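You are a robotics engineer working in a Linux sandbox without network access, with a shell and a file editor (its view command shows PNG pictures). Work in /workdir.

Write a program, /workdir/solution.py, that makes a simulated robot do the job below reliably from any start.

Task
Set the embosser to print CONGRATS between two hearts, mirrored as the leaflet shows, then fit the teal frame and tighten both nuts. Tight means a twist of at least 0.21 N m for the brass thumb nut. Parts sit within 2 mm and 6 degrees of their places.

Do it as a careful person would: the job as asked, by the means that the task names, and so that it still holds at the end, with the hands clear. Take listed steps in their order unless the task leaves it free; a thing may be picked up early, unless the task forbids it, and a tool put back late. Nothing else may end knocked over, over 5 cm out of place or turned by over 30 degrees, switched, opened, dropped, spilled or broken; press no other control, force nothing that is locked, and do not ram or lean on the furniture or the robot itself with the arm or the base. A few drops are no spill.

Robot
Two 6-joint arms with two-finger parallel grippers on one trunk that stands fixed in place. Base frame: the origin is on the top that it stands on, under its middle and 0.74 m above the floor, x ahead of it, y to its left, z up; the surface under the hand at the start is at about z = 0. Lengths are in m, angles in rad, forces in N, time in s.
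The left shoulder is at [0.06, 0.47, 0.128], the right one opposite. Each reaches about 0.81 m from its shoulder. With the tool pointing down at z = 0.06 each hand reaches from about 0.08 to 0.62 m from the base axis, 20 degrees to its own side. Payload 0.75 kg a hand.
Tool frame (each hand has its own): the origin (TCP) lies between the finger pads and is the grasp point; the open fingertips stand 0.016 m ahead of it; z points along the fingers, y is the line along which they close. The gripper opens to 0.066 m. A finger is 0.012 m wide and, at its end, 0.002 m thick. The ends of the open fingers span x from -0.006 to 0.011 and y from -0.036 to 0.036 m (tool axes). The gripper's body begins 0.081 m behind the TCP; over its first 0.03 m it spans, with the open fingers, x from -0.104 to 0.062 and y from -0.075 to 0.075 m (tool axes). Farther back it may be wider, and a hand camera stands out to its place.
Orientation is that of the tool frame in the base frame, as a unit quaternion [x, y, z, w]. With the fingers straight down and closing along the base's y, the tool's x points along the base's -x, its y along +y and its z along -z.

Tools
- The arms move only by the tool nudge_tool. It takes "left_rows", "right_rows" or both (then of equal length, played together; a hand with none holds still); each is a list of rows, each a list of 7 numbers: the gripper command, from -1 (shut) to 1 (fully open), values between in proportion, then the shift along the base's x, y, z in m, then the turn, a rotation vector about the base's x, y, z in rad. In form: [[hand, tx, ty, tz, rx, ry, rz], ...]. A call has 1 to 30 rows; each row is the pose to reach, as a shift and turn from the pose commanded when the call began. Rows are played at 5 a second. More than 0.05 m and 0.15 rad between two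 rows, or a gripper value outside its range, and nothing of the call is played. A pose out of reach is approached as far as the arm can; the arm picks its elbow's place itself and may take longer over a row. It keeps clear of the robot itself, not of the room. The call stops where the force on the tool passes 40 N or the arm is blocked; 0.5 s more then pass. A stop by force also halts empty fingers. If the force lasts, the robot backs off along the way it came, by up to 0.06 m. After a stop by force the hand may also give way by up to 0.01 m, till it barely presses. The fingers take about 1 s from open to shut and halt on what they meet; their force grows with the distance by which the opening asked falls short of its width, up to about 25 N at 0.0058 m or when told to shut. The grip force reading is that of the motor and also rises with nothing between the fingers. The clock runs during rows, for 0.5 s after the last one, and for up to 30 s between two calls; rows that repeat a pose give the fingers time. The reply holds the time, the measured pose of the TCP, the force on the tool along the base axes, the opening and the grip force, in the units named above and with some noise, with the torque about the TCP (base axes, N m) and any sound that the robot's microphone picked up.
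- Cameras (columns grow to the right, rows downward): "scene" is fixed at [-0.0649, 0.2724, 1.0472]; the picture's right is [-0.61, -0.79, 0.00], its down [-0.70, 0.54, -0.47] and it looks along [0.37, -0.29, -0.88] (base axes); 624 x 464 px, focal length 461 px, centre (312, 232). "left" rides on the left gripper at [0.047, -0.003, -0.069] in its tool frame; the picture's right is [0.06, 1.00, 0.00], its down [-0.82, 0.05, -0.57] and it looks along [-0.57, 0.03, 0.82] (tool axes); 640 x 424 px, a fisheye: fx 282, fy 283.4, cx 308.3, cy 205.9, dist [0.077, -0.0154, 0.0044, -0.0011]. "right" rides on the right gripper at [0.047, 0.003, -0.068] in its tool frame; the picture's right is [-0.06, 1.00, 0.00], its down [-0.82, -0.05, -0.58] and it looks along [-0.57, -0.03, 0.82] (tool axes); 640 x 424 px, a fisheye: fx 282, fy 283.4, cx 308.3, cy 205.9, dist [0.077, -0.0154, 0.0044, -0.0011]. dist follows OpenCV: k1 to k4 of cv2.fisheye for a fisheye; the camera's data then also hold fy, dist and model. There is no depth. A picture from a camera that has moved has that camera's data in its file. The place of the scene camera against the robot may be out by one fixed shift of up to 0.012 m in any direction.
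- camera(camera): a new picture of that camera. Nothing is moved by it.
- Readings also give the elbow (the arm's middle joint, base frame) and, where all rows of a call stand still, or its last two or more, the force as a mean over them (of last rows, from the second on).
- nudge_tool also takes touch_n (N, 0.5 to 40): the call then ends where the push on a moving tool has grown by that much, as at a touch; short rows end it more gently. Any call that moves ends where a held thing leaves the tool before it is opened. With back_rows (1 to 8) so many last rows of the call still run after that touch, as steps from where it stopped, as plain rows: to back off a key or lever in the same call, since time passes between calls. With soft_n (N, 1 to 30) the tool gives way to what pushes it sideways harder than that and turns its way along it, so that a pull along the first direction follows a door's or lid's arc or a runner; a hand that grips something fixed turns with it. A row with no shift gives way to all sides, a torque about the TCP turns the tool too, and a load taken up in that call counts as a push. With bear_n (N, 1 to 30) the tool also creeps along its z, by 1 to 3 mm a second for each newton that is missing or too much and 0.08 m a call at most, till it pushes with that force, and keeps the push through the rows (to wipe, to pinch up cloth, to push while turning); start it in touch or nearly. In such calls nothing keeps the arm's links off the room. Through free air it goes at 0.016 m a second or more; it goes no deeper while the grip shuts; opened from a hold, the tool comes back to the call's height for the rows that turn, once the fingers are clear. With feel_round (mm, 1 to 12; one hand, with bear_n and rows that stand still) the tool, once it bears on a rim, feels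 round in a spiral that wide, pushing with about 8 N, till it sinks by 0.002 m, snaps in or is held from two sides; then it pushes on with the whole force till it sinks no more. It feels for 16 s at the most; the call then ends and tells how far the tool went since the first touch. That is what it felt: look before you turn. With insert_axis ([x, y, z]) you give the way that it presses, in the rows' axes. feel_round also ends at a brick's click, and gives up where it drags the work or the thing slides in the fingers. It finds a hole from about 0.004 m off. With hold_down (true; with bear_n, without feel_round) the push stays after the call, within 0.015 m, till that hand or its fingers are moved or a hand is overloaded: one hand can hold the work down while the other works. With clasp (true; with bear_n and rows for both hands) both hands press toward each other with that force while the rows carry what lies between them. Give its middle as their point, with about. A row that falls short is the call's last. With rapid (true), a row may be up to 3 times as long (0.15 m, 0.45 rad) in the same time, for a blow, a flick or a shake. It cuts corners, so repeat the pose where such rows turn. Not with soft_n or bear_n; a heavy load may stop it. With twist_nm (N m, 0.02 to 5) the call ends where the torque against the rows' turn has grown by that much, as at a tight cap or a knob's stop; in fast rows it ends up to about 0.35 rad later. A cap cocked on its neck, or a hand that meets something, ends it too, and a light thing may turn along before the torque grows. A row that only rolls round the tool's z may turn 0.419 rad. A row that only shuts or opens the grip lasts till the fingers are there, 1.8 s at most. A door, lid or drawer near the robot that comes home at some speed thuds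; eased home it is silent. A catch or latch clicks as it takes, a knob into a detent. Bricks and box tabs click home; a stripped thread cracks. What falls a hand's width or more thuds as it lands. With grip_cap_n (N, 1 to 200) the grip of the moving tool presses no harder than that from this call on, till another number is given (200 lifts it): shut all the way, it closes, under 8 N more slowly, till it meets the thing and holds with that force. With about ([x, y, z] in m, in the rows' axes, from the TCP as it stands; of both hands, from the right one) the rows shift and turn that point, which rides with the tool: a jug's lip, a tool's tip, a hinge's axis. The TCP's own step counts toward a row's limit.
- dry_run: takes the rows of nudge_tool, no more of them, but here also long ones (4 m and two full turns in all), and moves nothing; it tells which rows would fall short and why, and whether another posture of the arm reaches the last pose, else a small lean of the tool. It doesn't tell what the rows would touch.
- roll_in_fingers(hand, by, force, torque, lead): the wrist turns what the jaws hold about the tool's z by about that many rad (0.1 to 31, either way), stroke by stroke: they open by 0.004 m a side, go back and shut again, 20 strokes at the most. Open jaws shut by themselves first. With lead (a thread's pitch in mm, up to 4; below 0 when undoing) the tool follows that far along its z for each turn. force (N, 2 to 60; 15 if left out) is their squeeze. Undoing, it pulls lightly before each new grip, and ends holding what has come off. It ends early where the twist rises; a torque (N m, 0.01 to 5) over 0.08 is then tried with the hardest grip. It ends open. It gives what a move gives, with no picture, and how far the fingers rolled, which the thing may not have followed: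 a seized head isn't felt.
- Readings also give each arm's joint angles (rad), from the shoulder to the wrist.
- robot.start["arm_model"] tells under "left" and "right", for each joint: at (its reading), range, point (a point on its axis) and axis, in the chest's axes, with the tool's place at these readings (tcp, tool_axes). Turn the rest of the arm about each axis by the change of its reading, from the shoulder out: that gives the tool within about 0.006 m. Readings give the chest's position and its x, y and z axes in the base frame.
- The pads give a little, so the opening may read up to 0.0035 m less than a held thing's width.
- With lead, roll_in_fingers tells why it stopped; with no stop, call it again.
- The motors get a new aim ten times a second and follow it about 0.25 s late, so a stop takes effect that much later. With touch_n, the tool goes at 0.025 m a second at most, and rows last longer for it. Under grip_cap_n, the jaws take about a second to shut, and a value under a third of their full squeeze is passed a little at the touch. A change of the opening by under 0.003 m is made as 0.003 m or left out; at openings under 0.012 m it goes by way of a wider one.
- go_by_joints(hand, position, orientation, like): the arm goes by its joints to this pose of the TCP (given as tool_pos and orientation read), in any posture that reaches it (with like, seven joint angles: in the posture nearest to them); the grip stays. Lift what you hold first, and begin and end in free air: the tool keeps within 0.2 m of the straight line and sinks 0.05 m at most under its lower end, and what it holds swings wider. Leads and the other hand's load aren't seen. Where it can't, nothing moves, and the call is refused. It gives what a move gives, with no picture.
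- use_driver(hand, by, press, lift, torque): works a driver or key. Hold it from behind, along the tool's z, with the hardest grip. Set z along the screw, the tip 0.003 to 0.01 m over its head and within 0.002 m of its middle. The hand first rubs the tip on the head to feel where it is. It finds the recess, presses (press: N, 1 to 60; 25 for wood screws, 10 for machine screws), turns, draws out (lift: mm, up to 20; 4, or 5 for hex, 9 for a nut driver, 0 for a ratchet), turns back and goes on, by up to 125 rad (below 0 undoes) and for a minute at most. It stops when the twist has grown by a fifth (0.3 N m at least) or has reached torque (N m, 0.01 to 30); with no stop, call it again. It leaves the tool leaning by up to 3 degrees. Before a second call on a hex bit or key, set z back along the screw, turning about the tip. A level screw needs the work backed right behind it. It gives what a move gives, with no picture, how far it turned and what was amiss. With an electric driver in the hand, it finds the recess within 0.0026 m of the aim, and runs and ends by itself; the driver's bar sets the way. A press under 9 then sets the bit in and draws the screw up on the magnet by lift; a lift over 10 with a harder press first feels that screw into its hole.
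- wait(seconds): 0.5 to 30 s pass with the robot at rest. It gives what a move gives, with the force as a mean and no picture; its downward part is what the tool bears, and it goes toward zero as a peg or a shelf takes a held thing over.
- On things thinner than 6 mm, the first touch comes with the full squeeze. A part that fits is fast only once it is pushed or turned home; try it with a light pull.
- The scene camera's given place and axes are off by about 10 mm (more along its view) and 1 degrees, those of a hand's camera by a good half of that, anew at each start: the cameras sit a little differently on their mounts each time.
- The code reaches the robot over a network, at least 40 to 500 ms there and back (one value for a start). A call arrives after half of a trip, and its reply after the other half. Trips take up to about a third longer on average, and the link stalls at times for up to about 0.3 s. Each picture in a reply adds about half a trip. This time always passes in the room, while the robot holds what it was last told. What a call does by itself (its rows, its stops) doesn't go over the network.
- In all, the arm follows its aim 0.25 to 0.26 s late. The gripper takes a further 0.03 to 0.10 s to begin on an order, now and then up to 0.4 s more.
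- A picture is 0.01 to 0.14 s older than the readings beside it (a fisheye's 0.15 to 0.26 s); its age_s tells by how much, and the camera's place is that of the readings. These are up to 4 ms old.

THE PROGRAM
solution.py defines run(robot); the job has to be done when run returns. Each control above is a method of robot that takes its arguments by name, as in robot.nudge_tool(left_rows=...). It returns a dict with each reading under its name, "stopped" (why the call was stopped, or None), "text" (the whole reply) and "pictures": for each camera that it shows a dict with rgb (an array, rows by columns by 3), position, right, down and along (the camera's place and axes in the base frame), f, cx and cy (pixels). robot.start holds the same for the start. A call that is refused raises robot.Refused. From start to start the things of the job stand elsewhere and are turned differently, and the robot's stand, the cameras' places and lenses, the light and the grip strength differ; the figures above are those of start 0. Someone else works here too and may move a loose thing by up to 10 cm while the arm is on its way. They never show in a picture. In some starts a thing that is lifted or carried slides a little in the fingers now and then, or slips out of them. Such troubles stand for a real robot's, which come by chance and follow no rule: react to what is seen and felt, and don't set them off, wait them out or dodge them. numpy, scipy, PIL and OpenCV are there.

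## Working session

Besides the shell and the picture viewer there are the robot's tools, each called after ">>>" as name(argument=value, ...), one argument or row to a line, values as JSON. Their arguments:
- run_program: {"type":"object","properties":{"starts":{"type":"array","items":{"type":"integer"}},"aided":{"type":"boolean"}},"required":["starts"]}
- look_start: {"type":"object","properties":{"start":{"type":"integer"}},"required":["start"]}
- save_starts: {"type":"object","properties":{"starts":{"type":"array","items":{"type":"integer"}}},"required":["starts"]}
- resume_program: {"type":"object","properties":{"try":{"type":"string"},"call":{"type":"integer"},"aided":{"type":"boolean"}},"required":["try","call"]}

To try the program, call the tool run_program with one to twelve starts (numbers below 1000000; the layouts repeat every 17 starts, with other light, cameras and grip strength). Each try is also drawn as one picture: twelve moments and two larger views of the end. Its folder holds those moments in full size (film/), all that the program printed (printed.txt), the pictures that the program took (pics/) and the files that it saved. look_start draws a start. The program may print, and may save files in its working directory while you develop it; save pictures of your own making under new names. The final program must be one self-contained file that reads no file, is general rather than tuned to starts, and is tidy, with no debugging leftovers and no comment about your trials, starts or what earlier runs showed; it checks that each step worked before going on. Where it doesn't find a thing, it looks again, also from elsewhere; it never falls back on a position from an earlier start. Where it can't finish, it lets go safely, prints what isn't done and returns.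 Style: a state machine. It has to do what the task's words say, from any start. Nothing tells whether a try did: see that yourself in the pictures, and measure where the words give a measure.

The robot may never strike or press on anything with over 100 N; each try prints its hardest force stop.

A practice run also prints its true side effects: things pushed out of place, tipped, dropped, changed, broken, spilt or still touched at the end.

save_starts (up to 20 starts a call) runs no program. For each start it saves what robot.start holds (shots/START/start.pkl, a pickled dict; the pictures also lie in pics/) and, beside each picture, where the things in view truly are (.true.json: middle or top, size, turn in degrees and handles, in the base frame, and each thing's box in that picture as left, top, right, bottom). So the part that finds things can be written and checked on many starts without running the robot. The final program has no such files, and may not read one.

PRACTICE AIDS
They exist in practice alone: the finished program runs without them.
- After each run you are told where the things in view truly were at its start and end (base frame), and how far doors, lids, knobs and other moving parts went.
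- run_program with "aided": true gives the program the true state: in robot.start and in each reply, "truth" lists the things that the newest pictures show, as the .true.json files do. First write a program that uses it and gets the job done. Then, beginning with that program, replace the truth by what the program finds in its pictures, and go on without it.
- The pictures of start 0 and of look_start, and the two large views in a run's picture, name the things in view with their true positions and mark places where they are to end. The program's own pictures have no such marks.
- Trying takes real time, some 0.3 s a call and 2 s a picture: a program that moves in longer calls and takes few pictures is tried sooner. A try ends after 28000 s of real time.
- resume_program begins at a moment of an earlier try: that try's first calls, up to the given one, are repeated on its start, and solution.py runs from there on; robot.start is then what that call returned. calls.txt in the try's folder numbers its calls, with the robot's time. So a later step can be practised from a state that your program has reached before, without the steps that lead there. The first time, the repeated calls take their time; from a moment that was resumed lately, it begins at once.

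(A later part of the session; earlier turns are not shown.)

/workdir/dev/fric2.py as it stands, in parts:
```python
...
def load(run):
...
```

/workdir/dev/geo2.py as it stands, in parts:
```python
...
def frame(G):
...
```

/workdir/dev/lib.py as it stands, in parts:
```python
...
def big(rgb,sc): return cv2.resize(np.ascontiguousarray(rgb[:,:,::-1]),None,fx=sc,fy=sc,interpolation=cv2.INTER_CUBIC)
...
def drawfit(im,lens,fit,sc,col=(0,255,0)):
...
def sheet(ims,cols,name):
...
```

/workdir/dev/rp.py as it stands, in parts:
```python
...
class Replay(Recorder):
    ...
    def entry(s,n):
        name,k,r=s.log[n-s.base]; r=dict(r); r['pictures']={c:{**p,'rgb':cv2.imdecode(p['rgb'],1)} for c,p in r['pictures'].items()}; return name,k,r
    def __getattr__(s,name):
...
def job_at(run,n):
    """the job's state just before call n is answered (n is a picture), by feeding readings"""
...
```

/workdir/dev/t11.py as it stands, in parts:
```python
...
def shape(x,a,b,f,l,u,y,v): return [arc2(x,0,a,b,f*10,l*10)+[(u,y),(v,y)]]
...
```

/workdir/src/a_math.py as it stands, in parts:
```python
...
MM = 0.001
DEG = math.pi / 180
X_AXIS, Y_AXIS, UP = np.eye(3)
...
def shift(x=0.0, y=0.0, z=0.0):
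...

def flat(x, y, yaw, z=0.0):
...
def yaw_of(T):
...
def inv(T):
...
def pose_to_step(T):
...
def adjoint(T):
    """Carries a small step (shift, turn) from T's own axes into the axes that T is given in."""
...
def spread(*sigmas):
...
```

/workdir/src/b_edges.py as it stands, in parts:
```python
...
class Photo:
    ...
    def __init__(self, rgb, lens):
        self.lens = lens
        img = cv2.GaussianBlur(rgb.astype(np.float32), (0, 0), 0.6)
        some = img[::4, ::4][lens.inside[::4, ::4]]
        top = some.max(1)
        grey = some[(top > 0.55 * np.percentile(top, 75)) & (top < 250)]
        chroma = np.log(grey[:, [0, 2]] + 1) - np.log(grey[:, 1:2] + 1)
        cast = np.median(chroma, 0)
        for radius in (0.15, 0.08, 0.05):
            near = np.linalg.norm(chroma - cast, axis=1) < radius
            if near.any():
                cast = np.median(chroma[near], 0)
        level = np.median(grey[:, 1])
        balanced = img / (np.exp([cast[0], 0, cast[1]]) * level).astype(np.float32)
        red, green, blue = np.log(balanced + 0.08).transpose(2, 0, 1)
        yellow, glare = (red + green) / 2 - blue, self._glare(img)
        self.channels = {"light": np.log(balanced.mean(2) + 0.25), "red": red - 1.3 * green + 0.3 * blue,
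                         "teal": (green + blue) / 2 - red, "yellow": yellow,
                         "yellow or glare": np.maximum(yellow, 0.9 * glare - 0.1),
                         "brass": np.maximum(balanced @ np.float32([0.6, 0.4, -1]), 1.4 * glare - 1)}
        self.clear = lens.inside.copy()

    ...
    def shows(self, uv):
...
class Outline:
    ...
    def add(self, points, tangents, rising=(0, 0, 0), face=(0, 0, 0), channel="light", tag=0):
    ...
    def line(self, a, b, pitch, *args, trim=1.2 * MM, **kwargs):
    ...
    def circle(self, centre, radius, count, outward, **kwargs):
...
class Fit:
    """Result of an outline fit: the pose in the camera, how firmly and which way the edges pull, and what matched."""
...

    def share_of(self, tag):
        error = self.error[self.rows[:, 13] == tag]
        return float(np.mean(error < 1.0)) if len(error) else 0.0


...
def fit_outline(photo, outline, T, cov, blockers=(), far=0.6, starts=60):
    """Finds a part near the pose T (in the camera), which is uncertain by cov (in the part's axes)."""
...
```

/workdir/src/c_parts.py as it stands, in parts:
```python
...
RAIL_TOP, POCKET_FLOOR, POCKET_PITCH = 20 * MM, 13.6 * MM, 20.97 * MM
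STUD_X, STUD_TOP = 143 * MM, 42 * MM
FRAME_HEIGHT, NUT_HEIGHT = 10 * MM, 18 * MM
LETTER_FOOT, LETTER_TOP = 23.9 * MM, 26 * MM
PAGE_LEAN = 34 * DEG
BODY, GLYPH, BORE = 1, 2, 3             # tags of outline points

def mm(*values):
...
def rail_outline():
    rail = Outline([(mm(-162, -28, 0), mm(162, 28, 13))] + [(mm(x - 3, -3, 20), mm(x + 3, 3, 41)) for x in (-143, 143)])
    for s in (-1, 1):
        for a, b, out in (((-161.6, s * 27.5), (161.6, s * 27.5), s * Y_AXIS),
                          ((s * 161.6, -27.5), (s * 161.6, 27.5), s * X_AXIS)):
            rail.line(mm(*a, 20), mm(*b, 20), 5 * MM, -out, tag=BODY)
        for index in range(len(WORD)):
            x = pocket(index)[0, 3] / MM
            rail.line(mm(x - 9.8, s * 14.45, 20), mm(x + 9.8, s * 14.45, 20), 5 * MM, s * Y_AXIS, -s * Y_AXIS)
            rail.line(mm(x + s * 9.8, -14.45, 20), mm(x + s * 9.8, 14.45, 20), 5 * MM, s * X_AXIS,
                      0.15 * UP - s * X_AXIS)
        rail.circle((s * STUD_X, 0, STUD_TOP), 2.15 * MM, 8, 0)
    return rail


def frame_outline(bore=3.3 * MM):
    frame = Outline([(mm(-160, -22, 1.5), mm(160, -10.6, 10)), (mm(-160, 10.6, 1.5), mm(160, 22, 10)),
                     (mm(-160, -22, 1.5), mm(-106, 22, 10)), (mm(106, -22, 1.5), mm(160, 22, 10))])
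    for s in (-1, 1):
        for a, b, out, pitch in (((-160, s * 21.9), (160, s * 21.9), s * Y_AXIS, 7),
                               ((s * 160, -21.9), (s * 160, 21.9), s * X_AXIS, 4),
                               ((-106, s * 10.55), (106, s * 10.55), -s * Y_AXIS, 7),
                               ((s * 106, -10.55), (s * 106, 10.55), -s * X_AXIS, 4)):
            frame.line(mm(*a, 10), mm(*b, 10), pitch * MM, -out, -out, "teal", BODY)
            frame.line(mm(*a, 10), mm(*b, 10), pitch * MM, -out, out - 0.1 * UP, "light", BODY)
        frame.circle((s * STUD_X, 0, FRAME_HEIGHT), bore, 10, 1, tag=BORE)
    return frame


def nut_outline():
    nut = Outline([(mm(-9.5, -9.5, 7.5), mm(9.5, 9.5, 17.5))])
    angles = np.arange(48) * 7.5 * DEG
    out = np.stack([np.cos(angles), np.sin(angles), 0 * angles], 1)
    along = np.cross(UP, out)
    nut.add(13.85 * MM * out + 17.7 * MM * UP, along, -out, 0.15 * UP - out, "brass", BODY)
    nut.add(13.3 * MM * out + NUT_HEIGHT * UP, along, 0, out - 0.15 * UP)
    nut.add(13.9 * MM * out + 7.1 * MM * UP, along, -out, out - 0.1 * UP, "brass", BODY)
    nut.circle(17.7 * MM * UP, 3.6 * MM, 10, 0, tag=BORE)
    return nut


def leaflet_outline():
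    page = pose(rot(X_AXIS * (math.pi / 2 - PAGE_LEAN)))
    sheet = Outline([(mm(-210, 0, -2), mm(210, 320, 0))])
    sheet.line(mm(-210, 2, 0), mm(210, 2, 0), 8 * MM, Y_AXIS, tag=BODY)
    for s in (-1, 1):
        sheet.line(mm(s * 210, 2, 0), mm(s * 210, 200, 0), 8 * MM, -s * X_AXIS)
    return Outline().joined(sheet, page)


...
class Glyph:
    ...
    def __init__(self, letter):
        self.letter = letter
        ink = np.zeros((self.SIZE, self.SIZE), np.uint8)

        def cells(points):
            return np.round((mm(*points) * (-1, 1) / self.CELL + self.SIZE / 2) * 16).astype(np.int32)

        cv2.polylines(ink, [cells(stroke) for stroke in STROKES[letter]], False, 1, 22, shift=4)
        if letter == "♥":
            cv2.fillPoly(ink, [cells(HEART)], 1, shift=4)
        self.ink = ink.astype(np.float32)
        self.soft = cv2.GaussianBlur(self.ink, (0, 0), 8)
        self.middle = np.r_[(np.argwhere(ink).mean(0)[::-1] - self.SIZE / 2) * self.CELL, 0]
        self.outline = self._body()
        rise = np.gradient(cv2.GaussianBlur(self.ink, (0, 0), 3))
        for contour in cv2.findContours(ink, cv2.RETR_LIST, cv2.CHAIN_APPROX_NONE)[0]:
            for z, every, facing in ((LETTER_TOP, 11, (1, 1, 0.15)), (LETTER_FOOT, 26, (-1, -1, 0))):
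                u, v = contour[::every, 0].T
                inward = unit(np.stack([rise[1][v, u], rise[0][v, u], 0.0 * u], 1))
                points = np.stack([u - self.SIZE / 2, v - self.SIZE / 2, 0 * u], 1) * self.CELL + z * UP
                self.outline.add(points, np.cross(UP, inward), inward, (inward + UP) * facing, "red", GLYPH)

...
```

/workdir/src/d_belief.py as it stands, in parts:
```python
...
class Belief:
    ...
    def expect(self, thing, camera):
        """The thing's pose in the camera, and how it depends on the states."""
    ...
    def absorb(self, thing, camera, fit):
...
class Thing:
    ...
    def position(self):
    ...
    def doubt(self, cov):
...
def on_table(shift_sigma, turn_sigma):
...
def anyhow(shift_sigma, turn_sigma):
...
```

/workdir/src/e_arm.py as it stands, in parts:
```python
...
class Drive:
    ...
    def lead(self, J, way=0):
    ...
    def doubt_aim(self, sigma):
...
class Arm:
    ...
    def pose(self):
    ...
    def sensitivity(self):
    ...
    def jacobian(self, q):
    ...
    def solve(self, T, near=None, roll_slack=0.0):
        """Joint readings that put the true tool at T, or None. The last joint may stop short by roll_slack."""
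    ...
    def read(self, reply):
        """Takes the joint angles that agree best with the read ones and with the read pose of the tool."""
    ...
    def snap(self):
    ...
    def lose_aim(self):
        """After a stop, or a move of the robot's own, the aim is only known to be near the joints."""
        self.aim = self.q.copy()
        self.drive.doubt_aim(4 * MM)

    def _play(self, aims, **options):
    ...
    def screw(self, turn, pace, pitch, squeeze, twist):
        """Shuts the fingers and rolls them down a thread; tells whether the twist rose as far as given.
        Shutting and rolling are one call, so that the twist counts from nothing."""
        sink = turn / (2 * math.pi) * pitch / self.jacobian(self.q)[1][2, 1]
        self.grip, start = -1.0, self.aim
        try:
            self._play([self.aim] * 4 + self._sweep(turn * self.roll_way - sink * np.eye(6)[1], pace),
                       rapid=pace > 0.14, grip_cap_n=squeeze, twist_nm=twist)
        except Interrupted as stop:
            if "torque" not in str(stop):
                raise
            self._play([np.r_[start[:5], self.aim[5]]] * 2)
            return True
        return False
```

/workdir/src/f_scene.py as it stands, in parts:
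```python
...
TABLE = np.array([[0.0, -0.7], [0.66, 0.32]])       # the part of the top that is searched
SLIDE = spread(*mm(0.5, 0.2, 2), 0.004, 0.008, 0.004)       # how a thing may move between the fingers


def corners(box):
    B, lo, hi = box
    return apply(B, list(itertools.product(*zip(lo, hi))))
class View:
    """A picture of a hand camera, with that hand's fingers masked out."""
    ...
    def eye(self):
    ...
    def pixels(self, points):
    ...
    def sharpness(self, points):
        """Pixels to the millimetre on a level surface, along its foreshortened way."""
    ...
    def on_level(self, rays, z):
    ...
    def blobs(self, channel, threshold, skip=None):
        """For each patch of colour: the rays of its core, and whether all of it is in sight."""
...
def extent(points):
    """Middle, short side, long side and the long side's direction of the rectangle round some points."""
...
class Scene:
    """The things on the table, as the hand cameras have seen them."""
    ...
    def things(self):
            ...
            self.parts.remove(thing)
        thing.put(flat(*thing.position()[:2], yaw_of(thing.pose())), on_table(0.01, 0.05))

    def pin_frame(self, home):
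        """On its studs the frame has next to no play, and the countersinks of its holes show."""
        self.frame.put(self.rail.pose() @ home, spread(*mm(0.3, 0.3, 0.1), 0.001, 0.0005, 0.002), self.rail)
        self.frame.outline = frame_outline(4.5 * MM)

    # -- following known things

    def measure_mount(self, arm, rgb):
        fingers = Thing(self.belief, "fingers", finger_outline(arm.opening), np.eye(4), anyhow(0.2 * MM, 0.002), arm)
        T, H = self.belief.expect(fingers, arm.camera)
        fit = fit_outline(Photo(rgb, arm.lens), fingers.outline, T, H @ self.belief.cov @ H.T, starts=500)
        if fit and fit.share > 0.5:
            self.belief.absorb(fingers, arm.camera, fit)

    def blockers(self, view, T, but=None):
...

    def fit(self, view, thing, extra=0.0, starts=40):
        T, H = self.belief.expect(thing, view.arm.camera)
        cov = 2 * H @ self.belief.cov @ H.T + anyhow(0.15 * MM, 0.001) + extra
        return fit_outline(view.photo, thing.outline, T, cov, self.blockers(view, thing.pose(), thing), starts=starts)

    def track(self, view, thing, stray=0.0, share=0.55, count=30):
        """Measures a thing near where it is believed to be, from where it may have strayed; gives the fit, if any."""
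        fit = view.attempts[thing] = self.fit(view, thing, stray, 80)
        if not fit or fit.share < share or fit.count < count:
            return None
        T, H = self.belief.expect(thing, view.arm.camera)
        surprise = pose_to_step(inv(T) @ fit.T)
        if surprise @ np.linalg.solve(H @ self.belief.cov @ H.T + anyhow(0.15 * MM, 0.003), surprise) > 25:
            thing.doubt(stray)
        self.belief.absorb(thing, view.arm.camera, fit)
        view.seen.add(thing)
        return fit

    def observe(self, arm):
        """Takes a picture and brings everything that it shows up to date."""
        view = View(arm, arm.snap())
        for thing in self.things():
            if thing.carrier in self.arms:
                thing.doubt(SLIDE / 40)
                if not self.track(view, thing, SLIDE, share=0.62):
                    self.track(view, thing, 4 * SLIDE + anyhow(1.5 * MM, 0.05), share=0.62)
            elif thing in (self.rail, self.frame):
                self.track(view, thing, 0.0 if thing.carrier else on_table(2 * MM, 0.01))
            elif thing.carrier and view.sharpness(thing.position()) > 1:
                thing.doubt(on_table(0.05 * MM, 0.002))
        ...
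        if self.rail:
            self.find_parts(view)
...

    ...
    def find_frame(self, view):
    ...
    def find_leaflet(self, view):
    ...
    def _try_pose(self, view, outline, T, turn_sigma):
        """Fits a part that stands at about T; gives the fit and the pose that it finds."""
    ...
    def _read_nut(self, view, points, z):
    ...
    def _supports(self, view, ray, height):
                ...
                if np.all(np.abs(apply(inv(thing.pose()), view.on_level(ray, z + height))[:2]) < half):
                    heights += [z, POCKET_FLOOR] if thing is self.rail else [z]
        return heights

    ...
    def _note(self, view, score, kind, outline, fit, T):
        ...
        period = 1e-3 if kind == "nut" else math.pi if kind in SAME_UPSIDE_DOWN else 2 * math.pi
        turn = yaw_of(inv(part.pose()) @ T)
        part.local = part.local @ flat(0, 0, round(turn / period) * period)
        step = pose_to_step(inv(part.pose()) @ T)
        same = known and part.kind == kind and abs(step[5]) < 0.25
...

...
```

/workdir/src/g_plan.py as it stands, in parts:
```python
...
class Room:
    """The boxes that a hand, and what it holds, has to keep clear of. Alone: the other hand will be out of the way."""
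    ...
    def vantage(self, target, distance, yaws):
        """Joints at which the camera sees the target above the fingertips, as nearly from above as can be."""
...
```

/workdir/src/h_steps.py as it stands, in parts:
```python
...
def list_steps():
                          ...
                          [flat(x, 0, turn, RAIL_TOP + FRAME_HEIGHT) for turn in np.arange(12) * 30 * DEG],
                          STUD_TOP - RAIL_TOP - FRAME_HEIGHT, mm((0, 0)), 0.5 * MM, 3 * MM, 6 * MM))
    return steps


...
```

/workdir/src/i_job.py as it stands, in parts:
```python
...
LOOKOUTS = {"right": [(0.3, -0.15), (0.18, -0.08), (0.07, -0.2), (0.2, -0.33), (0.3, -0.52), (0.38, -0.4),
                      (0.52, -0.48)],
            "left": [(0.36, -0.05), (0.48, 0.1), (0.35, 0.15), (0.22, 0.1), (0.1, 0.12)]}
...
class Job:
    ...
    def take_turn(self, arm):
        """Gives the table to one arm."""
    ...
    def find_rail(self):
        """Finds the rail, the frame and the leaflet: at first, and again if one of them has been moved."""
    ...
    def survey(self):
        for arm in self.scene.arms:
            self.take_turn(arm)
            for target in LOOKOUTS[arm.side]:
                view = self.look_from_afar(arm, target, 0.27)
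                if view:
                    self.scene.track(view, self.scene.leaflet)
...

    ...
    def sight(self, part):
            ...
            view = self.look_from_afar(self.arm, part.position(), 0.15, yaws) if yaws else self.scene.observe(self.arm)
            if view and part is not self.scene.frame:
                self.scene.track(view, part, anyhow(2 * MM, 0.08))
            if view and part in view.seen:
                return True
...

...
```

```bash
cd /workdir; cp -r src dev/src_021; python3 - <<'E'
import re
def sub(f,a,b,n=1):
    s=open(f).read(); assert s.count(a)>=1,(f,a); assert n!=1 or s.count(a)==1,(f,a,s.count(a)); open(f,'w').write(s.replace(a,b))
B,C,D,E_,F,G,H,I=['src/'+x for x in 'b_edges.py c_parts.py d_belief.py e_arm.py f_scene.py g_plan.py h_steps.py i_job.py'.split()]
sub(B,'''    def share_of(self, tag):
        error = self.error[self.rows[:, 13] == tag]
        return float(np.mean(error < 1.0)) if len(error) else 0.0
''','''    def share_of(self, tag, if_none=0.0):
        error = self.error[self.rows[:, 13] == tag]
        return float(np.mean(error < 1.0)) if len(error) > 3 else if_none

    def turned(self, angle):
        """The same fit, for a part that looks alike when it is turned by this angle."""
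        turn = flat(0, 0, angle)
        A = adjoint(turn)
        return Fit(self.T @ turn, A.T @ self.info @ A, A.T @ self.pull, self.rows, self.error)
''')
sub(C,'BODY, GLYPH, BORE = 1, 2, 3             # tags of outline points','BODY, ACROSS = 1, 2                     # tags of outline points')
sub(C,'''        for a, b, out in (((-161.6, s * 27.5), (161.6, s * 27.5), s * Y_AXIS),
                          ((s * 161.6, -27.5), (s * 161.6, 27.5), s * X_AXIS)):
            rail.line(mm(*a, 20), mm(*b, 20), 5 * MM, -out, tag=BODY)
''','''        rail.line(mm(-161.6, s * 27.5, 20), mm(161.6, s * 27.5, 20), 5 * MM, -s * Y_AXIS)
        rail.line(mm(s * 161.6, -27.5, 20), mm(s * 161.6, 27.5, 20), 5 * MM, -s * X_AXIS, tag=ACROSS)
''')
sub(C,'''                      0.15 * UP - s * X_AXIS)
        rail.circle((s * STUD_X, 0, STUD_TOP), 2.15 * MM, 8, 0)''','''                      0.15 * UP - s * X_AXIS, tag=ACROSS)
        rail.circle((s * STUD_X, 0, STUD_TOP), 2.15 * MM, 8, 0)''')
sub(C,'''        for a, b, out, pitch in (((-160, s * 21.9), (160, s * 21.9), s * Y_AXIS, 7),
                               ((s * 160, -21.9), (s * 160, 21.9), s * X_AXIS, 4),
                               ((-106, s * 10.55), (106, s * 10.55), -s * Y_AXIS, 7),
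                               ((s * 106, -10.55), (s * 106, 10.55), -s * X_AXIS, 4)):
            frame.line(mm(*a, 10), mm(*b, 10), pitch * MM, -out, -out, "teal", BODY)
            frame.line(mm(*a, 10), mm(*b, 10), pitch * MM, -out, out - 0.1 * UP, "light", BODY)
        frame.circle((s * STUD_X, 0, FRAME_HEIGHT), bore, 10, 1, tag=BORE)''','''        for a, b, out, pitch, tag in (((-160, s * 21.9), (160, s * 21.9), s * Y_AXIS, 7, BODY),
                                      ((s * 160, -21.9), (s * 160, 21.9), s * X_AXIS, 4, ACROSS),
                                      ((-106, s * 10.55), (106, s * 10.55), -s * Y_AXIS, 7, BODY),
                                      ((s * 106, -10.55), (s * 106, 10.55), -s * X_AXIS, 4, ACROSS)):
            frame.line(mm(*a, 10), mm(*b, 10), pitch * MM, -out, -out, "teal", tag)
            frame.line(mm(*a, 10), mm(*b, 10), pitch * MM, -out, out - 0.1 * UP, "light", tag)
        frame.circle((s * STUD_X, 0, FRAME_HEIGHT), bore, 10, 1)''')
sub(C,', 10, 0, tag=BORE)',', 10, 0)')
sub(C,'8 * MM, Y_AXIS, tag=BODY)','8 * MM, Y_AXIS)')
sub(C,', "red", GLYPH)',', "red")')

sub(E_,'''        """After a stop, or a move of the robot's own, the aim is only known to be near the joints."""
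        self.aim = self.q.copy()
        self.drive.doubt_aim(4 * MM)''','''        """After a stop the robot aims so as to stay where it is."""
        self.aim = self.q + self.drive.lead(self.jacobian(self.q)[1])
        self.drive.doubt_aim(2.5 * MM)''')
sub(E_,'self.grip, start = -1.0, self.aim\n','self.grip = -1.0\n')
sub(E_,'''            self._play([np.r_[start[:5], self.aim[5]]] * 2)
''','')

sub(F,'''SLIDE = spread(*mm(0.5, 0.2, 2), 0.004, 0.008, 0.004)       # how a thing may move between the fingers
''','''SLIDE = spread(*mm(0.5, 0.2, 2), 0.004, 0.008, 0.004)       # how a thing may move between the fingers
# the larger moves that are tried where a thing fits badly: each a step from its believed pose, and a doubt
SLIPS = [(np.eye(4), 4 * SLIDE + anyhow(1.5 * MM, 0.06))]
SHOVES = [(shift(x), on_table(3 * MM, 0.02)) for x in mm(0, -7, 7, -14, 14, -21, 21)]
''')
sub(F,'''    def fit(self, view, thing, extra=0.0, starts=40):
        T, H = self.belief.expect(thing, view.arm.camera)
        cov = 2 * H @ self.belief.cov @ H.T + anyhow(0.15 * MM, 0.001) + extra
        return fit_outline(view.photo, thing.outline, T, cov, self.blockers(view, thing.pose(), thing), starts=starts)

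    def track(self, view, thing, stray=0.0, share=0.55, count=30):
        """Measures a thing near where it is believed to be, from where it may have strayed; gives the fit, if any."""
        fit = view.attempts[thing] = self.fit(view, thing, stray, 80)
        if not fit or fit.share < share or fit.count < count:
            return None
        T, H = self.belief.expect(thing, view.arm.camera)
        surprise = pose_to_step(inv(T) @ fit.T)
        if surprise @ np.linalg.solve(H @ self.belief.cov @ H.T + anyhow(0.15 * MM, 0.003), surprise) > 25:
            thing.doubt(stray)
        self.belief.absorb(thing, view.arm.camera, fit)
        view.seen.add(thing)
        return fit
''','''    def fit(self, view, thing, leap=np.eye(4), extra=0.0, starts=80):
        T, H = self.belief.expect(thing, view.arm.camera)
        cov = 2 * H @ self.belief.cov @ H.T + anyhow(0.15 * MM, 0.001) + extra
        blockers = self.blockers(view, thing.pose() @ leap, thing)
        return fit_outline(view.photo, thing.outline, T @ leap, cov, blockers, starts=starts)

    def track(self, view, thing, stray=0.0, leaps=(), share=0.55, count=30):
        """Measures a thing near where it is believed to be: it may have strayed a little, or made one of the leaps."""
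        fit = self.fit(view, thing, extra=stray)
        if fit and (fit.share < 0.8 or fit.share_of(ACROSS, 1.0) < 0.5):
            to_beat = fit.count + 4
            for leap, cov in leaps:
                other = self.fit(view, thing, leap, cov)
                if other and other.count > to_beat and other.share > fit.share + 0.03:
                    fit, stray, to_beat = other, cov, other.count
        view.attempts[thing] = fit
        if not fit or fit.share < share or fit.count < count:
            return
        T, H = self.belief.expect(thing, view.arm.camera)
        surprise = pose_to_step(inv(T) @ fit.T)
        if surprise @ np.linalg.solve(H @ self.belief.cov @ H.T + anyhow(0.15 * MM, 0.003), surprise) > 25:
            if thing is self.frame and thing.carrier is self.rail:
                self.rail.doubt(on_table(0.5 * MM + np.linalg.norm(surprise[:2]), 0.004 + abs(surprise[5])))
            elif np.any(stray):
                thing.doubt(stray + np.outer(surprise, surprise))
        self.belief.absorb(thing, view.arm.camera, fit)
        view.seen.add(thing)
''')
sub(F,'''                if not self.track(view, thing, SLIDE, share=0.62):
                    self.track(view, thing, 4 * SLIDE + anyhow(1.5 * MM, 0.05), share=0.62)
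            elif thing in (self.rail, self.frame):
                self.track(view, thing, 0.0 if thing.carrier else on_table(2 * MM, 0.01))''','''                self.track(view, thing, SLIDE, SLIPS, share=0.62)
            elif thing in (self.rail, self.frame):
                self.track(view, thing, 0.0 if thing.carrier else on_table(2 * MM, 0.01), SHOVES)''')
sub(F,'''    # -- following known things
''','''    def doubt_heading(self, arm):
        """One arm alone cannot tell an error of its first joint from a turn of all things about that joint."""
        way, twist = np.eye(len(self.belief.cov))[arm.slot.start], arm.sensitivity()[:, arm.slot.start]
        for thing in self.things():
            way[thing.slot] = adjoint(inv(thing.pose())) @ twist
        self.belief.cov += (1.3 * DEG) ** 2 * np.outer(way, way)

    # -- following known things
''')
sub(F,'''        turn = yaw_of(inv(part.pose()) @ T)
        part.local = part.local @ flat(0, 0, round(turn / period) * period)
''','''        turn = round(yaw_of(inv(T) @ part.pose()) / period) * period
        fit, T = fit.turned(turn), T @ flat(0, 0, turn)
''')
sub(F,'''                    heights += [z, POCKET_FLOOR] if thing is self.rail else [z]
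''','''                    heights += [z, POCKET_FLOOR] if thing is self.rail else [z, z + NUT_REST] if thing.carrier else [z]
''')
sub(C,'FRAME_HEIGHT, NUT_HEIGHT = 10 * MM, 18 * MM\n','FRAME_HEIGHT, NUT_HEIGHT = 10 * MM, 18 * MM\nNUT_REST = 6 * MM                       # how high over the frame a nut rests before it is turned\n')
sub(H,'3 * MM, 6 * MM))','3 * MM, NUT_REST))')
sub(I,'''        for arm in self.scene.arms:
            self.take_turn(arm)
            for target in LOOKOUTS[arm.side]:''','''        for arm in self.scene.arms:
            self.take_turn(arm)
            if arm is self.left:
                self.scene.doubt_heading(self.right)
            for target in LOOKOUTS[arm.side]:''')
sub(I,'''            if view and part is not self.scene.frame:
                self.scene.track(view, part, anyhow(2 * MM, 0.08))
''','''            if view and part is not self.scene.frame and not (part in view.seen and view.attempts[part].share > 0.8):
                self.scene.track(view, part, 0.0, [(np.eye(4), anyhow(2 * MM, 0.08))])
''')
E
cat > dev/t33.py <<'E'
# refeed the survey of a run through the present perception
exec(open('/workdir/dev/rp.py').read().split("if __name__")[0])
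np.set_printoptions(precision=1)
def survey(run,gauge=True,verbose=False):
    R=Replay(run); sc=Scene(R); left=False; truth={}
    end=int([l for l in open(f'/workdir/runs/{run}/trace.txt') if ' choose' in l][0].split()[0])
    for n in range(1,end+1):
        nm,k,r=R.entry(n)
        for t in r.get('truth',[]): truth[t['name']]=t
        if nm!='camera':
            for a in sc.arms:
                if a.side+'_rows' in k: a.read(r)
            continue
        arm=sc.arms[k['camera']=='left']; R.n=n-1
        if arm.side=='left' and not left:
            left=True
            if gauge: sc.doubt_heading(sc.arms[0])
        v=sc.observe(arm)
        if not sc.rail:
            sc.find_frame(v) and sc.find_rail(v) and sc.find_leaflet(v)
        elif sc.leaflet: sc.track(v,sc.leaflet)
        if verbose: print(n,arm.side,[round(a.error[0]/DEG,2) for a in sc.arms],[round(np.sqrt(sc.belief.cov[a.slot.start,a.slot.start])/DEG,2) for a in sc.arms],' '.join(f"{t.kind}:{f.count}/{len(f.error)}({f.share_of(ACROSS,-1):.1f})" for t,f in v.attempts.items() if f),sc.rail.position()*1e3 if sc.rail else '')
    rail=[t for t in truth.values() if 'rail' in t['name']]
    print(run,gauge,'rail',sc.rail.position()*1e3,round(yaw_of(sc.rail.pose())/DEG,1),[(t['centre'],t['yaw']) for t in rail],'err',*[a.error[:6]/DEG for a in sc.arms],''.join(p.kind[0] for p in sc.parts))
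if __name__=='__main__':
  for run in sys.argv[1:]:
    for g in (False,True): survey(run,g,run=='021_start3')
E
python3 dev/t33.py 021_start3 021_start0 021_start1 021_start4
```

```text
3 right [np.float64(0.03), np.float64(0.0)] [np.float64(0.64), np.float64(1.2)] frame:159/159(1.0) rail:244/266(0.8) [ 416.2 -134.2    0. ]
5 right [np.float64(-0.35), np.float64(0.0)] [np.float64(0.49), np.float64(1.2)] rail:195/202(0.9) frame:154/154(1.0) [ 414.3 -136.7    0.1]
7 right [np.float64(-0.3), np.float64(0.0)] [np.float64(0.44), np.float64(1.2)] rail:169/171(1.0) frame:101/102(0.8) [ 413.4 -137.6    0.1]
9 right [np.float64(-0.35), np.float64(0.0)] [np.float64(0.4), np.float64(1.2)] rail:159/172(0.8) frame:109/109(1.0) [ 413.  -137.8    0.2]
11 right [np.float64(-0.4), np.float64(0.0)] [np.float64(0.39), np.float64(1.2)] rail:157/159(1.0) frame:166/166(1.0) [ 412.8 -137.8    0.2]
13 right [np.float64(-0.44), np.float64(0.0)] [np.float64(0.39), np.float64(1.2)] rail:199/209(0.9) frame:153/153(1.0) [ 412.6 -137.8    0.2]
15 right [np.float64(-0.46), np.float64(0.0)] [np.float64(0.39), np.float64(1.2)] rail:202/237(0.9) frame:193/195(1.0) [ 412.8 -137.5    0.2]
17 right [np.float64(-0.49), np.float64(0.0)] [np.float64(0.38), np.float64(1.2)] rail:76/82(1.0) frame:109/112(0.4) [ 413.3 -137.2    0.2]
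19 right [np.float64(-0.44), np.float64(0.0)] [np.float64(0.38), np.float64(1.2)] rail:87/87(1.0) [ 413.3 -137.3    0.2]
21 right [np.float64(-0.41), np.float64(0.0)] [np.float64(0.36), np.float64(1.2)] rail:211/215(1.0) frame:46/46(1.0) [ 413.3 -137.4    0.1]
23 right [np.float64(-0.37), np.float64(0.0)] [np.float64(0.36), np.float64(1.2)] rail:19/19(-1.0) frame:54/54(1.0) [ 413.1 -137.2    0.1]
26 left [np.float64(0.76), np.float64(0.03)] [np.float64(0.23), np.float64(0.23)] rail:223/228(1.0) frame:116/118(0.6) [ 406.5 -130.3    0.1]
28 left [np.float64(1.25), np.float64(0.37)] [np.float64(0.14), np.float64(0.12)] rail:131/134(1.0) frame:191/193(1.0) [ 403.5 -127.4    0. ]
30 left [np.float64(1.31), np.float64(0.3)] [np.float64(0.14), np.float64(0.12)] rail:116/116(1.0) [ 403.3 -127.     0. ]
32 left [np.float64(1.45), np.float64(0.26)] [np.float64(0.11), np.float64(0.1)] rail:45/50(1.0) frame:57/60(0.8) [ 402.4 -126.2    0. ]
34 left [np.float64(1.49), np.float64(0.26)] [np.float64(0.1), np.float64(0.1)] rail:60/75(1.0) frame:73/79(0.7) [ 402.2 -126.     0. ]
021_start3 False rail [ 402.2 -126.     0. ] -89.1 [([0.401, -0.125, 0.021], -90.0)] err [ 1.5  0.1 -0.2 -3.8 -1.5 -3.1] [ 0.3  0.6 -1.2 -1.1  0.8 -2.1] EO♥CRPS♥ATGNn
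3 right [np.float64(0.03), np.float64(0.0)] [np.float64(0.64), np.float64(1.2)] frame:159/159(1.0) rail:244/266(0.8) [ 416.2 -134.2    0. ]
5 right [np.float64(-0.35), np.float64(0.0)] [np.float64(0.49), np.float64(1.2)] rail:195/202(0.9) frame:154/154(1.0) [ 414.3 -136.7    0.1]
7 right [np.float64(-0.3), np.float64(0.0)] [np.float64(0.44), np.float64(1.2)] rail:169/171(1.0) frame:101/102(0.8) [ 413.4 -137.6    0.1]
9 right [np.float64(-0.35), np.float64(0.0)] [np.float64(0.4), np.float64(1.2)] rail:159/172(0.8) frame:109/109(1.0) [ 413.  -137.8    0.2]
11 right [np.float64(-0.4), np.float64(0.0)] [np.float64(0.39), np.float64(1.2)] rail:157/159(1.0) frame:166/166(1.0) [ 412.8 -137.8    0.2]
13 right [np.float64(-0.44), np.float64(0.0)] [np.float64(0.39), np.float64(1.2)] rail:199/209(0.9) frame:153/153(1.0) [ 412.6 -137.8    0.2]
15 right [np.float64(-0.46), np.float64(0.0)] [np.float64(0.39), np.float64(1.2)] rail:202/237(0.9) frame:193/195(1.0) [ 412.8 -137.5    0.2]
17 right [np.float64(-0.49), np.float64(0.0)] [np.float64(0.38), np.float64(1.2)] rail:76/82(1.0) frame:109/112(0.4) [ 413.3 -137.2    0.2]
19 right [np.float64(-0.44), np.float64(0.0)] [np.float64(0.38), np.float64(1.2)] rail:87/87(1.0) [ 413.3 -137.3    0.2]
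21 right [np.float64(-0.41), np.float64(0.0)] [np.float64(0.36), np.float64(1.2)] rail:211/215(1.0) frame:46/46(1.0) [ 413.3 -137.4    0.1]
23 right [np.float64(-0.37), np.float64(0.0)] [np.float64(0.36), np.float64(1.2)] rail:19/19(-1.0) frame:54/54(1.0) [ 413.1 -137.2    0.1]
26 left [np.float64(1.67), np.float64(0.5)] [np.float64(0.28), np.float64(0.25)] rail:221/228(1.0) frame:116/118(0.6) [ 401.3 -124.6    0.1]
28 left [np.float64(1.56), np.float64(0.34)] [np.float64(0.15), np.float64(0.13)] rail:131/134(1.0) frame:191/193(1.0) [ 402.  -125.2    0.1]
30 left [np.float64(1.58), np.float64(0.27)] [np.float64(0.14), np.float64(0.12)] rail:116/116(1.0) [ 401.9 -125.     0.1]
32 left [np.float64(1.63), np.float64(0.23)] [np.float64(0.12), np.float64(0.11)] rail:44/50(1.0) frame:57/60(0.8) [ 401.6 -124.8    0.1]
34 left [np.float64(1.63), np.float64(0.22)] [np.float64(0.11), np.float64(0.1)] rail:60/75(1.0) frame:73/79(0.7) [ 401.7 -124.8    0. ]
021_start3 True rail [ 401.7 -124.8    0. ] -89.0 [([0.401, -0.125, 0.021], -90.0)] err [ 1.6  0.1 -0.2 -3.8 -1.4 -3. ] [ 0.2  0.4 -0.9 -1.1  0.8 -2. ] EO♥CRPS♥ATGNn
021_start0 False rail [ 304.6 -126.7    0.2] -88.5 [([0.312, -0.127, 0.021], -89.0)] err [ 1.1  0.3 -0.5 -2.2  1.4 -2.8] [-0.7 -0.  -0.1  0.9  3.   1. ] ♥NPnSOA♥ERTnCG
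021_start0 True rail [ 304.4 -126.6    0.2] -88.5 [([0.312, -0.127, 0.021], -89.0)] err [ 1.1  0.3 -0.5 -2.2  1.4 -2.8] [-0.7 -0.  -0.1  0.9  3.   1.1] ♥NPnSOA♥ERTnCG
021_start1 False rail [ 301.5 -100.1    0. ] -94.9 [([0.301, -0.098, 0.021], -95.0)] err [ 0.2  0.3 -0.2 -1.  -0.2 -1. ] [-0.9 -0.6  0.7  3.4 -1.5 -0.2] PGACS♥NOEnTR♥n
021_start1 True rail [ 301.6 -100.1    0. ] -94.9 [([0.301, -0.098, 0.021], -95.0)] err [ 0.2  0.3 -0.2 -1.  -0.2 -1. ] [-0.9 -0.6  0.7  3.4 -1.5 -0.2] PGACS♥NOEnTR♥n
021_start4 False rail [ 302.7 -112.5    0. ] -90.2 [([0.306, -0.111, 0.021], -90.0)] err [ 0.5  0.4  1.1 -0.9 -1.5 -0.9] [-1.4 -0.3  0.1  3.7  1.1 -0.9] TRS♥EANPC♥nG
021_start4 True rail [ 302.6 -112.4    0. ] -90.2 [([0.306, -0.111, 0.021], -90.0)] err [ 0.5  0.4  1.1 -0.9 -1.5 -0.9] [-1.4 -0.3  0.1  3.7  1.1 -0.9] TRS♥EANPC♥nG
```

```bash
cd /workdir; ls shots | head -30; python3 - <<'E'
import json,glob
for s in (3,4):
    for f in sorted(glob.glob(f'/workdir/shots/{s}/pics/*scene.true.json')):
        d=json.load(open(f)); d=d if isinstance(d,list) else d.get('things',d)
        print(s,[(t['name'][:9],[round(x*1000) for x in t['centre'][:2]]) for t in d if 'nut' in t['name'] or 'letter o' in t['name']])
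E
grep -n "search\|approach the\|approach tile 3" runs/021_start4/trace.txt | head; grep -n "approach the" runs/021_start3/trace.txt | head -5;  sed -n 1,20p runs/021_start4/trace.txt
```

```text
0
1
10
11
12
13
14
15
16
2
3
4
5
6
7
8
9
3 [('letter o ', [306, -169]), ('brass thu', [500, 39]), ('brass thu', [613, -379])]
4 [('letter o ', [116, -335]), ('brass thu', [376, 89]), ('brass thu', [285, -368])]
88:112 t=248 search tile 3 (O) right
91:114 t=253 search tile 3 (O) right
94:116 t=257 search tile 3 (O) right
97:118 t=260 search tile 3 (O) right
100:120 t=264 search tile 3 (O) right
103:122 t=268 search tile 3 (O) right
106:124 t=272 search tile 3 (O) right
109:126 t=275 search tile 3 (O) right
112:129 t=284 search tile 3 (O) right
115:133 t=300 search tile 3 (O) left
289:311 t=670 approach the frame right
312:334 t=711 approach the right nut right
316:338 t=724 approach the right nut right
325:351 t=764 approach the right nut left
408:478 t=1033 approach the left nut right
0 t=0 find_rail  right
   pic 3 right  parts 
3 t=8 survey  right
   pic 5 right rail:251/259 frame:111/111 parts [T][n]
   pic 7 right rail:185/188 frame:179/180 parts Tn[R][S][♥][E][A]
   pic 9 right rail:159/162 frame:166/167 parts [T]n[R]S♥[E][A][N]
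   pic 11 right rail:27/28! frame:48/50 parts [T][n]RS♥[E][A][N][P]
   pic 13 right rail:97/98 frame:44/44 parts [T]RS♥EAN[P][C]
   pic 15 right rail:88/90 frame:87/87 parts TRS♥EAN[P][C]
   pic 17 right  parts TRS♥EANPC
   pic 20 left rail:237/245 frame:188/190 parts TRS♥EANPC[♥][n]
   pic 22 left frame:16/16! parts TRS♥EANPC♥n[G]
   pic 24 left rail:147/152 frame:125/127 parts TRS♥EANPC[♥][n][G]
   pic 26 left rail:141/155 frame:26/27! parts TR[S][♥]EANPC[♥][n][G]
   pic 28 left rail:34/43 frame:41/44 parts TR[S]♥EANPC[♥]nG
28 t=59 choose  left
   grip right [165.7 -14.5   0. ] direct True cost 0.4 open 0.038 q [1.33, 0.5, 1.51, 0.02, 1.13, 2.57] cpu 1.0
28 t=59 approach tile 1 (heart) left
   pic 32 right rail:69/94 parts TR[S][♥]E[A]NPC♥nG
32 t=74 grasp tile 1 (heart) right
```

```bash
cd /workdir; python3 dev/rp.py 021_start4 1 None 2 -9 -11 -13 -15; sed -n 88,175p runs/021_start4/trace.txt | grep -v "search" | cut -c1-120 | head -50
```

```text
   pic 114 right rail:220/226 frame:51/51 C:105/123 ♥:78/91 parts [T]RSEANPnG[n]
114 t=253 choose tile 3 (O) right
   pic 116 right rail:98/98 frame:97/97 parts T[R][S][E]ANPnGn
116 t=257 choose tile 3 (O) right
   pic 118 right rail:55/59 frame:101/101 parts TRS[E]A[N]PnGn
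118 t=260 choose tile 3 (O) right
   pic 120 right rail:4/9! parts [T]RS[E][A][N][P]nG[n]
120 t=264 choose tile 3 (O) right
   pic 122 right rail:31/32 frame:9/15! parts TRSEAN[P]nG[n]
122 t=268 choose tile 3 (O) right
   pic 124 right rail:26/26! frame:69/69 parts TRSEAN[P]nGn
124 t=272 choose tile 3 (O) right
   pic 126 right  parts TRSEANPnGn
126 t=275 choose tile 3 (O) right
   pic 129 right rail:162/165 frame:100/105 parts TRSEANP[n]Gn
129 t=284 choose tile 3 (O) right
   pic 133 left  parts TRSEANPn[G]n
133 t=300 choose tile 3 (O) left
   pic 135 left rail:139/144 frame:121/121 parts TRSEANP[n][G]n
135 t=303 choose tile 3 (O) left
   pic 137 left rail:85/90 parts TR[S]EANP[n][G]n
137 t=307 choose tile 3 (O) left
   pic 139 left  parts TR[S]EANPnGn
139 t=310 choose tile 3 (O) left
   pic 142 right rail:100/100 frame:101/102 parts TRSE[A]NPnGn
142 t=322 choose tile 3 (O) right
   pic 144 right rail:127/142 frame:45/45 parts TR[S]E[A][N]PnGn
144 t=325 choose tile 3 (O) right
   pic 146 right rail:59/59 frame:16/16! parts T[R]SEANPnGn[O]
146 t=329 choose tile 3 (O) right
   grip right [ 113.4 -337.4   -0. ] direct True cost 0.2 open 0.038 q [1.16, -0.48, 2.73, 0.01, 0.89, 1.25] cpu 0.2
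146 t=329 approach tile 3 (O) right
   pic 149 right rail:13/30! frame:19/19! parts [T]RSEANPnGn[O]
149 t=335 grasp tile 3 (O) right
150 t=337 recover tile 3 (O) right
152 t=340 choose tile 3 (O) right
   grip right [ 112.9 -337.5   -0. ] direct True cost 1.4 open 0.038 q [1.2, -0.49, 2.74, 0.01, 0.89, -1.86] cpu 0.1
152 t=340 approach tile 3 (O) right
   pic 156 right  parts T[R]SEANPnGn[O]
156 t=350 choose tile 3 (O) right
   grip right [ 114.2 -337.6   -0. ] direct True cost 0.4 open 0.038 q [1.19, -0.48, 2.74, 0.01, 0.88, -1.87] cpu 0.2
156 t=350 approach tile 3 (O) right
   pic 159 right  parts T[R]SEANPnGn[O]
159 t=353 choose tile 3 (O) right
   grip right [ 114.3 -337.6   -0. ] direct True cost 0.6 open 0.038 q [1.19, -0.48, 2.74, 0.01, 0.88, -1.85] cpu 0.1
159 t=353 approach tile 3 (O) right
   pic 162 right  parts T[R]SEANPnGn[O]
162 t=356 choose tile 3 (O) right
   grip right [ 114.5 -337.5   -0. ] direct True cost 0.4 open 0.038 q [1.19, -0.48, 2.74, 0.01, 0.88, -1.86] cpu 0.2
162 t=356 approach tile 3 (O) right
```

View /workdir/dev/a.png

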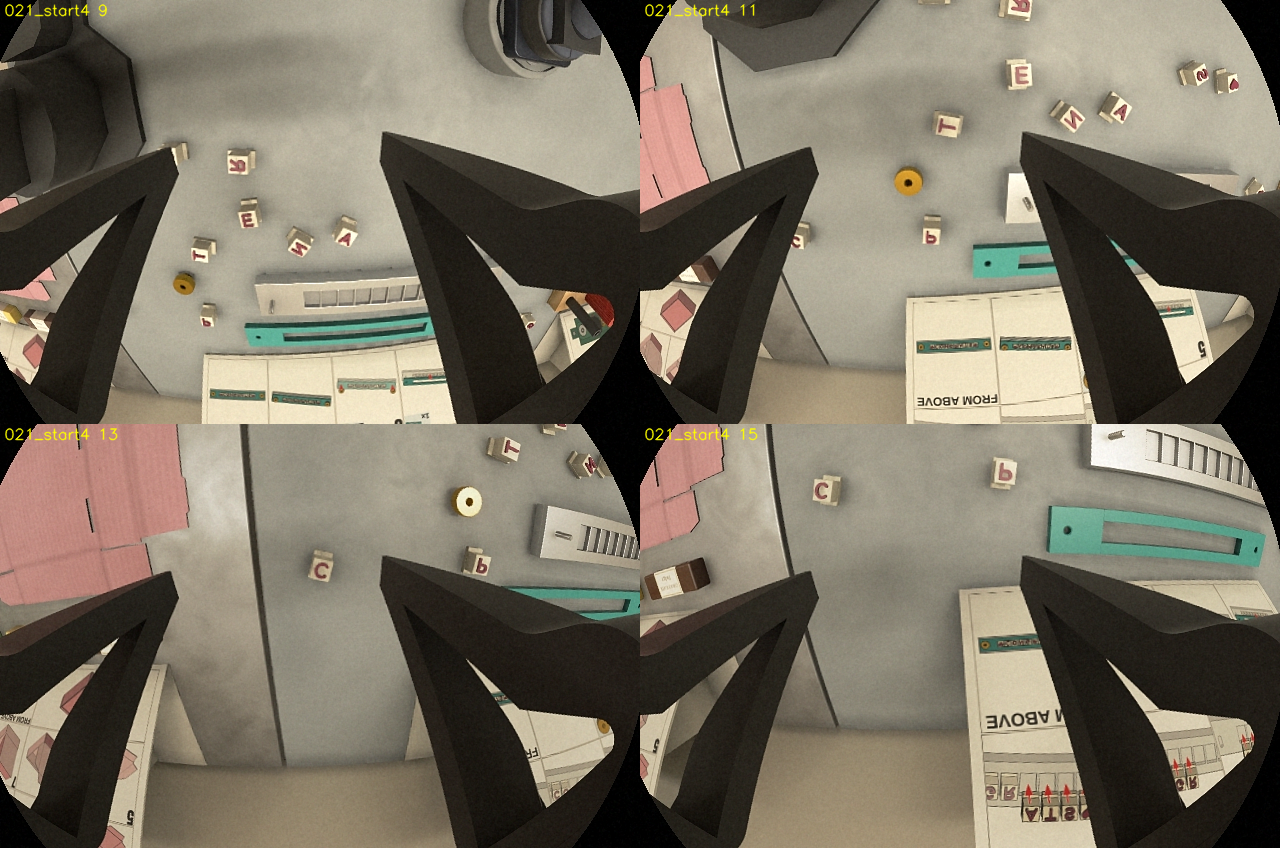

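```bash
cd /workdir; cat > dev/t34.py <<'E'
exec(open('/workdir/dev/rp.py').read().split("if __name__")[0])
job,R,arm=job_at('021_start4',13); sc=job.scene
nut=[p for p in sc.parts if p.kind=='nut'][0]
v=View(arm,arm.snap())
for rays,whole in v.blobs('yellow or glare',0.42):
    pts=v.on_level(rays,.012); m,w,l,_=extent(pts)
    if np.linalg.norm(m-nut.position()[:2])<.04:
        print(len(rays),whole,m,w,l)
        fit,T=sc._try_pose(v,sc.nut_outline,flat(*m,0,0),.001); print(fit.share,fit.share_of(BODY),T[:3,3],nut.position())
        print(sc._read_nut(v,pts,0))
        u=v.pixels(nut.position()).astype(int); im=big(R.entry(13)[2]['pictures']['right']['rgb'],8); im0=im.copy(); drawfit(im,arm.lens,fit,8)
        ch=[cv2.resize(np.clip(v.photo.channels[c]*100+80,0,255).astype(np.uint8),None,fx=8,fy=8,interpolation=cv2.INTER_NEAREST)[...,None].repeat(3,2) for c in ('brass','yellow or glare')]
        sheet([i[(u[1]-30)*8:(u[1]+25)*8,(u[0]-25)*8:(u[0]+30)*8] for i in [im0,im]+ch],4,'dev/a.png')
E
python3 dev/t34.py
```

```text
118 True [ 0.3 -0.4] 0.010691225051879883 0.02428727340698242
0.2676056338028169 0.13636363636363635 [ 0.3 -0.4  0. ] [ 0.3 -0.4  0. ]
None
29 True [ 0.3 -0.4] 0.004419002056121826 0.004719934940338135
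0.6197183098591549 0.38636363636363635 [ 0.3 -0.4  0. ] [ 0.3 -0.4  0. ]
None
```

View /workdir/dev/a.png

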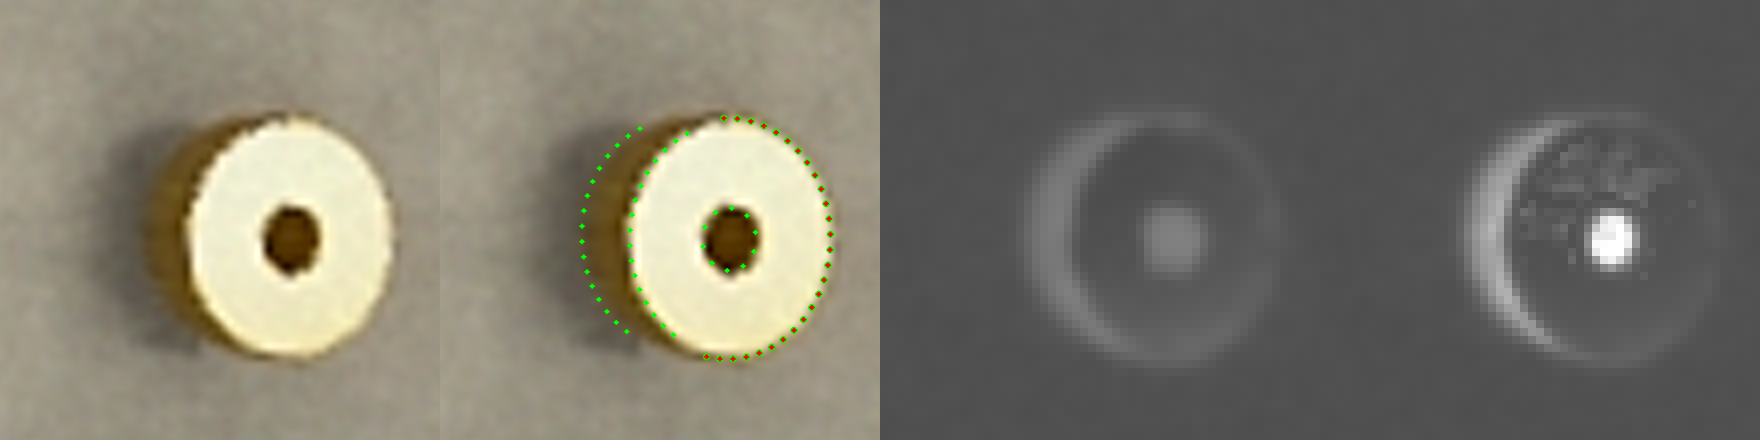

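```bash
cd /workdir; cat > dev/t35.py <<'E'
exec(open('/workdir/dev/rp.py').read().split("if __name__")[0])
np.set_printoptions(precision=0)
for run in ('021_start0','021_start1','021_start3','021_start4','010_start2','010_start5','005_start14'):
    R=Replay(run)
    for side in ('right','left'):
        tops=[];meds=[]
        for n,(nm,k,r) in enumerate(R.log):
            if nm=='camera' and k['camera']==side and len(tops)<40:
                im=cv2.GaussianBlur(R.entry(n)[2]['pictures'][side]['rgb'].astype(np.float32),(0,0),1.2); b=im[...,:2].min(2); tops.append(np.percentile(b,99.95)); meds.append(np.percentile(b,70))
        if tops: print(run,side,np.percentile(tops,[0,25,50,75,100]),np.percentile(meds,[0,50,100]))
R=Replay('021_start4'); im=R.entry(13)[2]['pictures']['right']['rgb']; print(im[66:74,466],im[22:28,497])
E
python3 dev/t35.py
```

```text
021_start0 right [222. 236. 244. 253. 255.] [136. 158. 186.]
021_start0 left [209. 255. 255. 255. 255.] [139. 166. 187.]
021_start1 right [188. 206. 235. 243. 255.] [117. 134. 151.]
021_start1 left [208. 221. 242. 255. 255.] [119. 143. 180.]
021_start3 right [203. 227. 235. 243. 255.] [134. 162. 185.]
021_start3 left [204. 218. 225. 230. 252.] [130. 157. 170.]
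021_start4 right [179. 228. 246. 254. 255.] [124. 150. 185.]
021_start4 left [180. 209. 224. 251. 255.] [126. 148. 165.]
010_start2 right [193. 240. 255. 255. 255.] [139. 157. 187.]
010_start2 left [201. 208. 213. 226. 242.] [108. 142. 163.]
010_start5 right [206. 219. 232. 244. 255.] [145. 165. 184.]
010_start5 left [231. 255. 255. 255. 255.] [179. 197. 218.]Traceback (most recent call last):
  File "/workdir/dev/t35.py", line 4, in <module>
    R=Replay(run)
  File "<string>", line 7, in __init__
FileNotFoundError: [Errno 2] No such file or directory: '/workdir/runs/005_start14/log.pkl'
```

```bash
cd /workdir; cat > dev/t36.py <<'E'
exec(open('/workdir/dev/rp.py').read().split("if __name__")[0])
P=[]
for s in range(17):
    d=json.load(open(f'/workdir/shots/{s}/pics/000_scene.true.json')); d=d if isinstance(d,list) else d.get('things',d)
    P+=[(s,*t['centre'][:2]) for t in d if 'nut' in t['name'] or 'tile' in t['name']]
P=np.array(P); print(len(P),P.min(0),P.max(0))
L=eval(sys.argv[1]) if len(sys.argv)>1 else LOOKOUTS
ims=[]
for run in ('021_start4','021_start3'):
    job,R,_=job_at(run,int([l for l in open(f'/workdir/runs/{run}/trace.txt') if ' choose' in l][0].split()[0])); sc=job.scene
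    G=np.stack(np.meshgrid(np.arange(0,.7,.005),np.arange(.35,-.75,-.005),indexing='ij'),-1); G=np.concatenate([G,G[...,:1]*0+.02],-1); cov=np.zeros(G.shape[:2])
    for arm in sc.arms:
        q0=arm.q; arm.opening=.066
        for t in L[arm.side]:
            q=Room(sc,arm,alone=True).vantage(np.array([*t,0]),.27,(0,))
            if q is None: print('none',t); continue
            arm.q=q; v=View(arm,R.entry(3)[2]['pictures']['right']['rgb'])
            ok=v.sharpness(G)>.65
            for d in itertools.product((-.016,.016),(-.016,.016),(-.02,.006)): ok&=v.photo.shows(v.pixels(G+d))
            cov+=ok
        arm.q=q0
    im=np.clip(cov*70,0,255).astype(np.uint8)[::-1]; im=cv2.resize(im,None,fx=4,fy=4,interpolation=0)[...,None].repeat(3,2).copy()
    for s,x,y in P: cv2.circle(im,(int((.35-y)/.005*4),int((.7-x)/.005*4)),3,(0,0,255),-1)
    for t in L['right']+L['left']: cv2.circle(im,(int((.35-t[1])/.005*4),int((.7-t[0])/.005*4)),5,(255,128,0),2)
    ims.append(im)
sheet(ims,2,'dev/a.png')
E
python3 dev/t36.py
```

```text
209 [ 0.   0.  -0.6] [16.   0.6  0.2]
```

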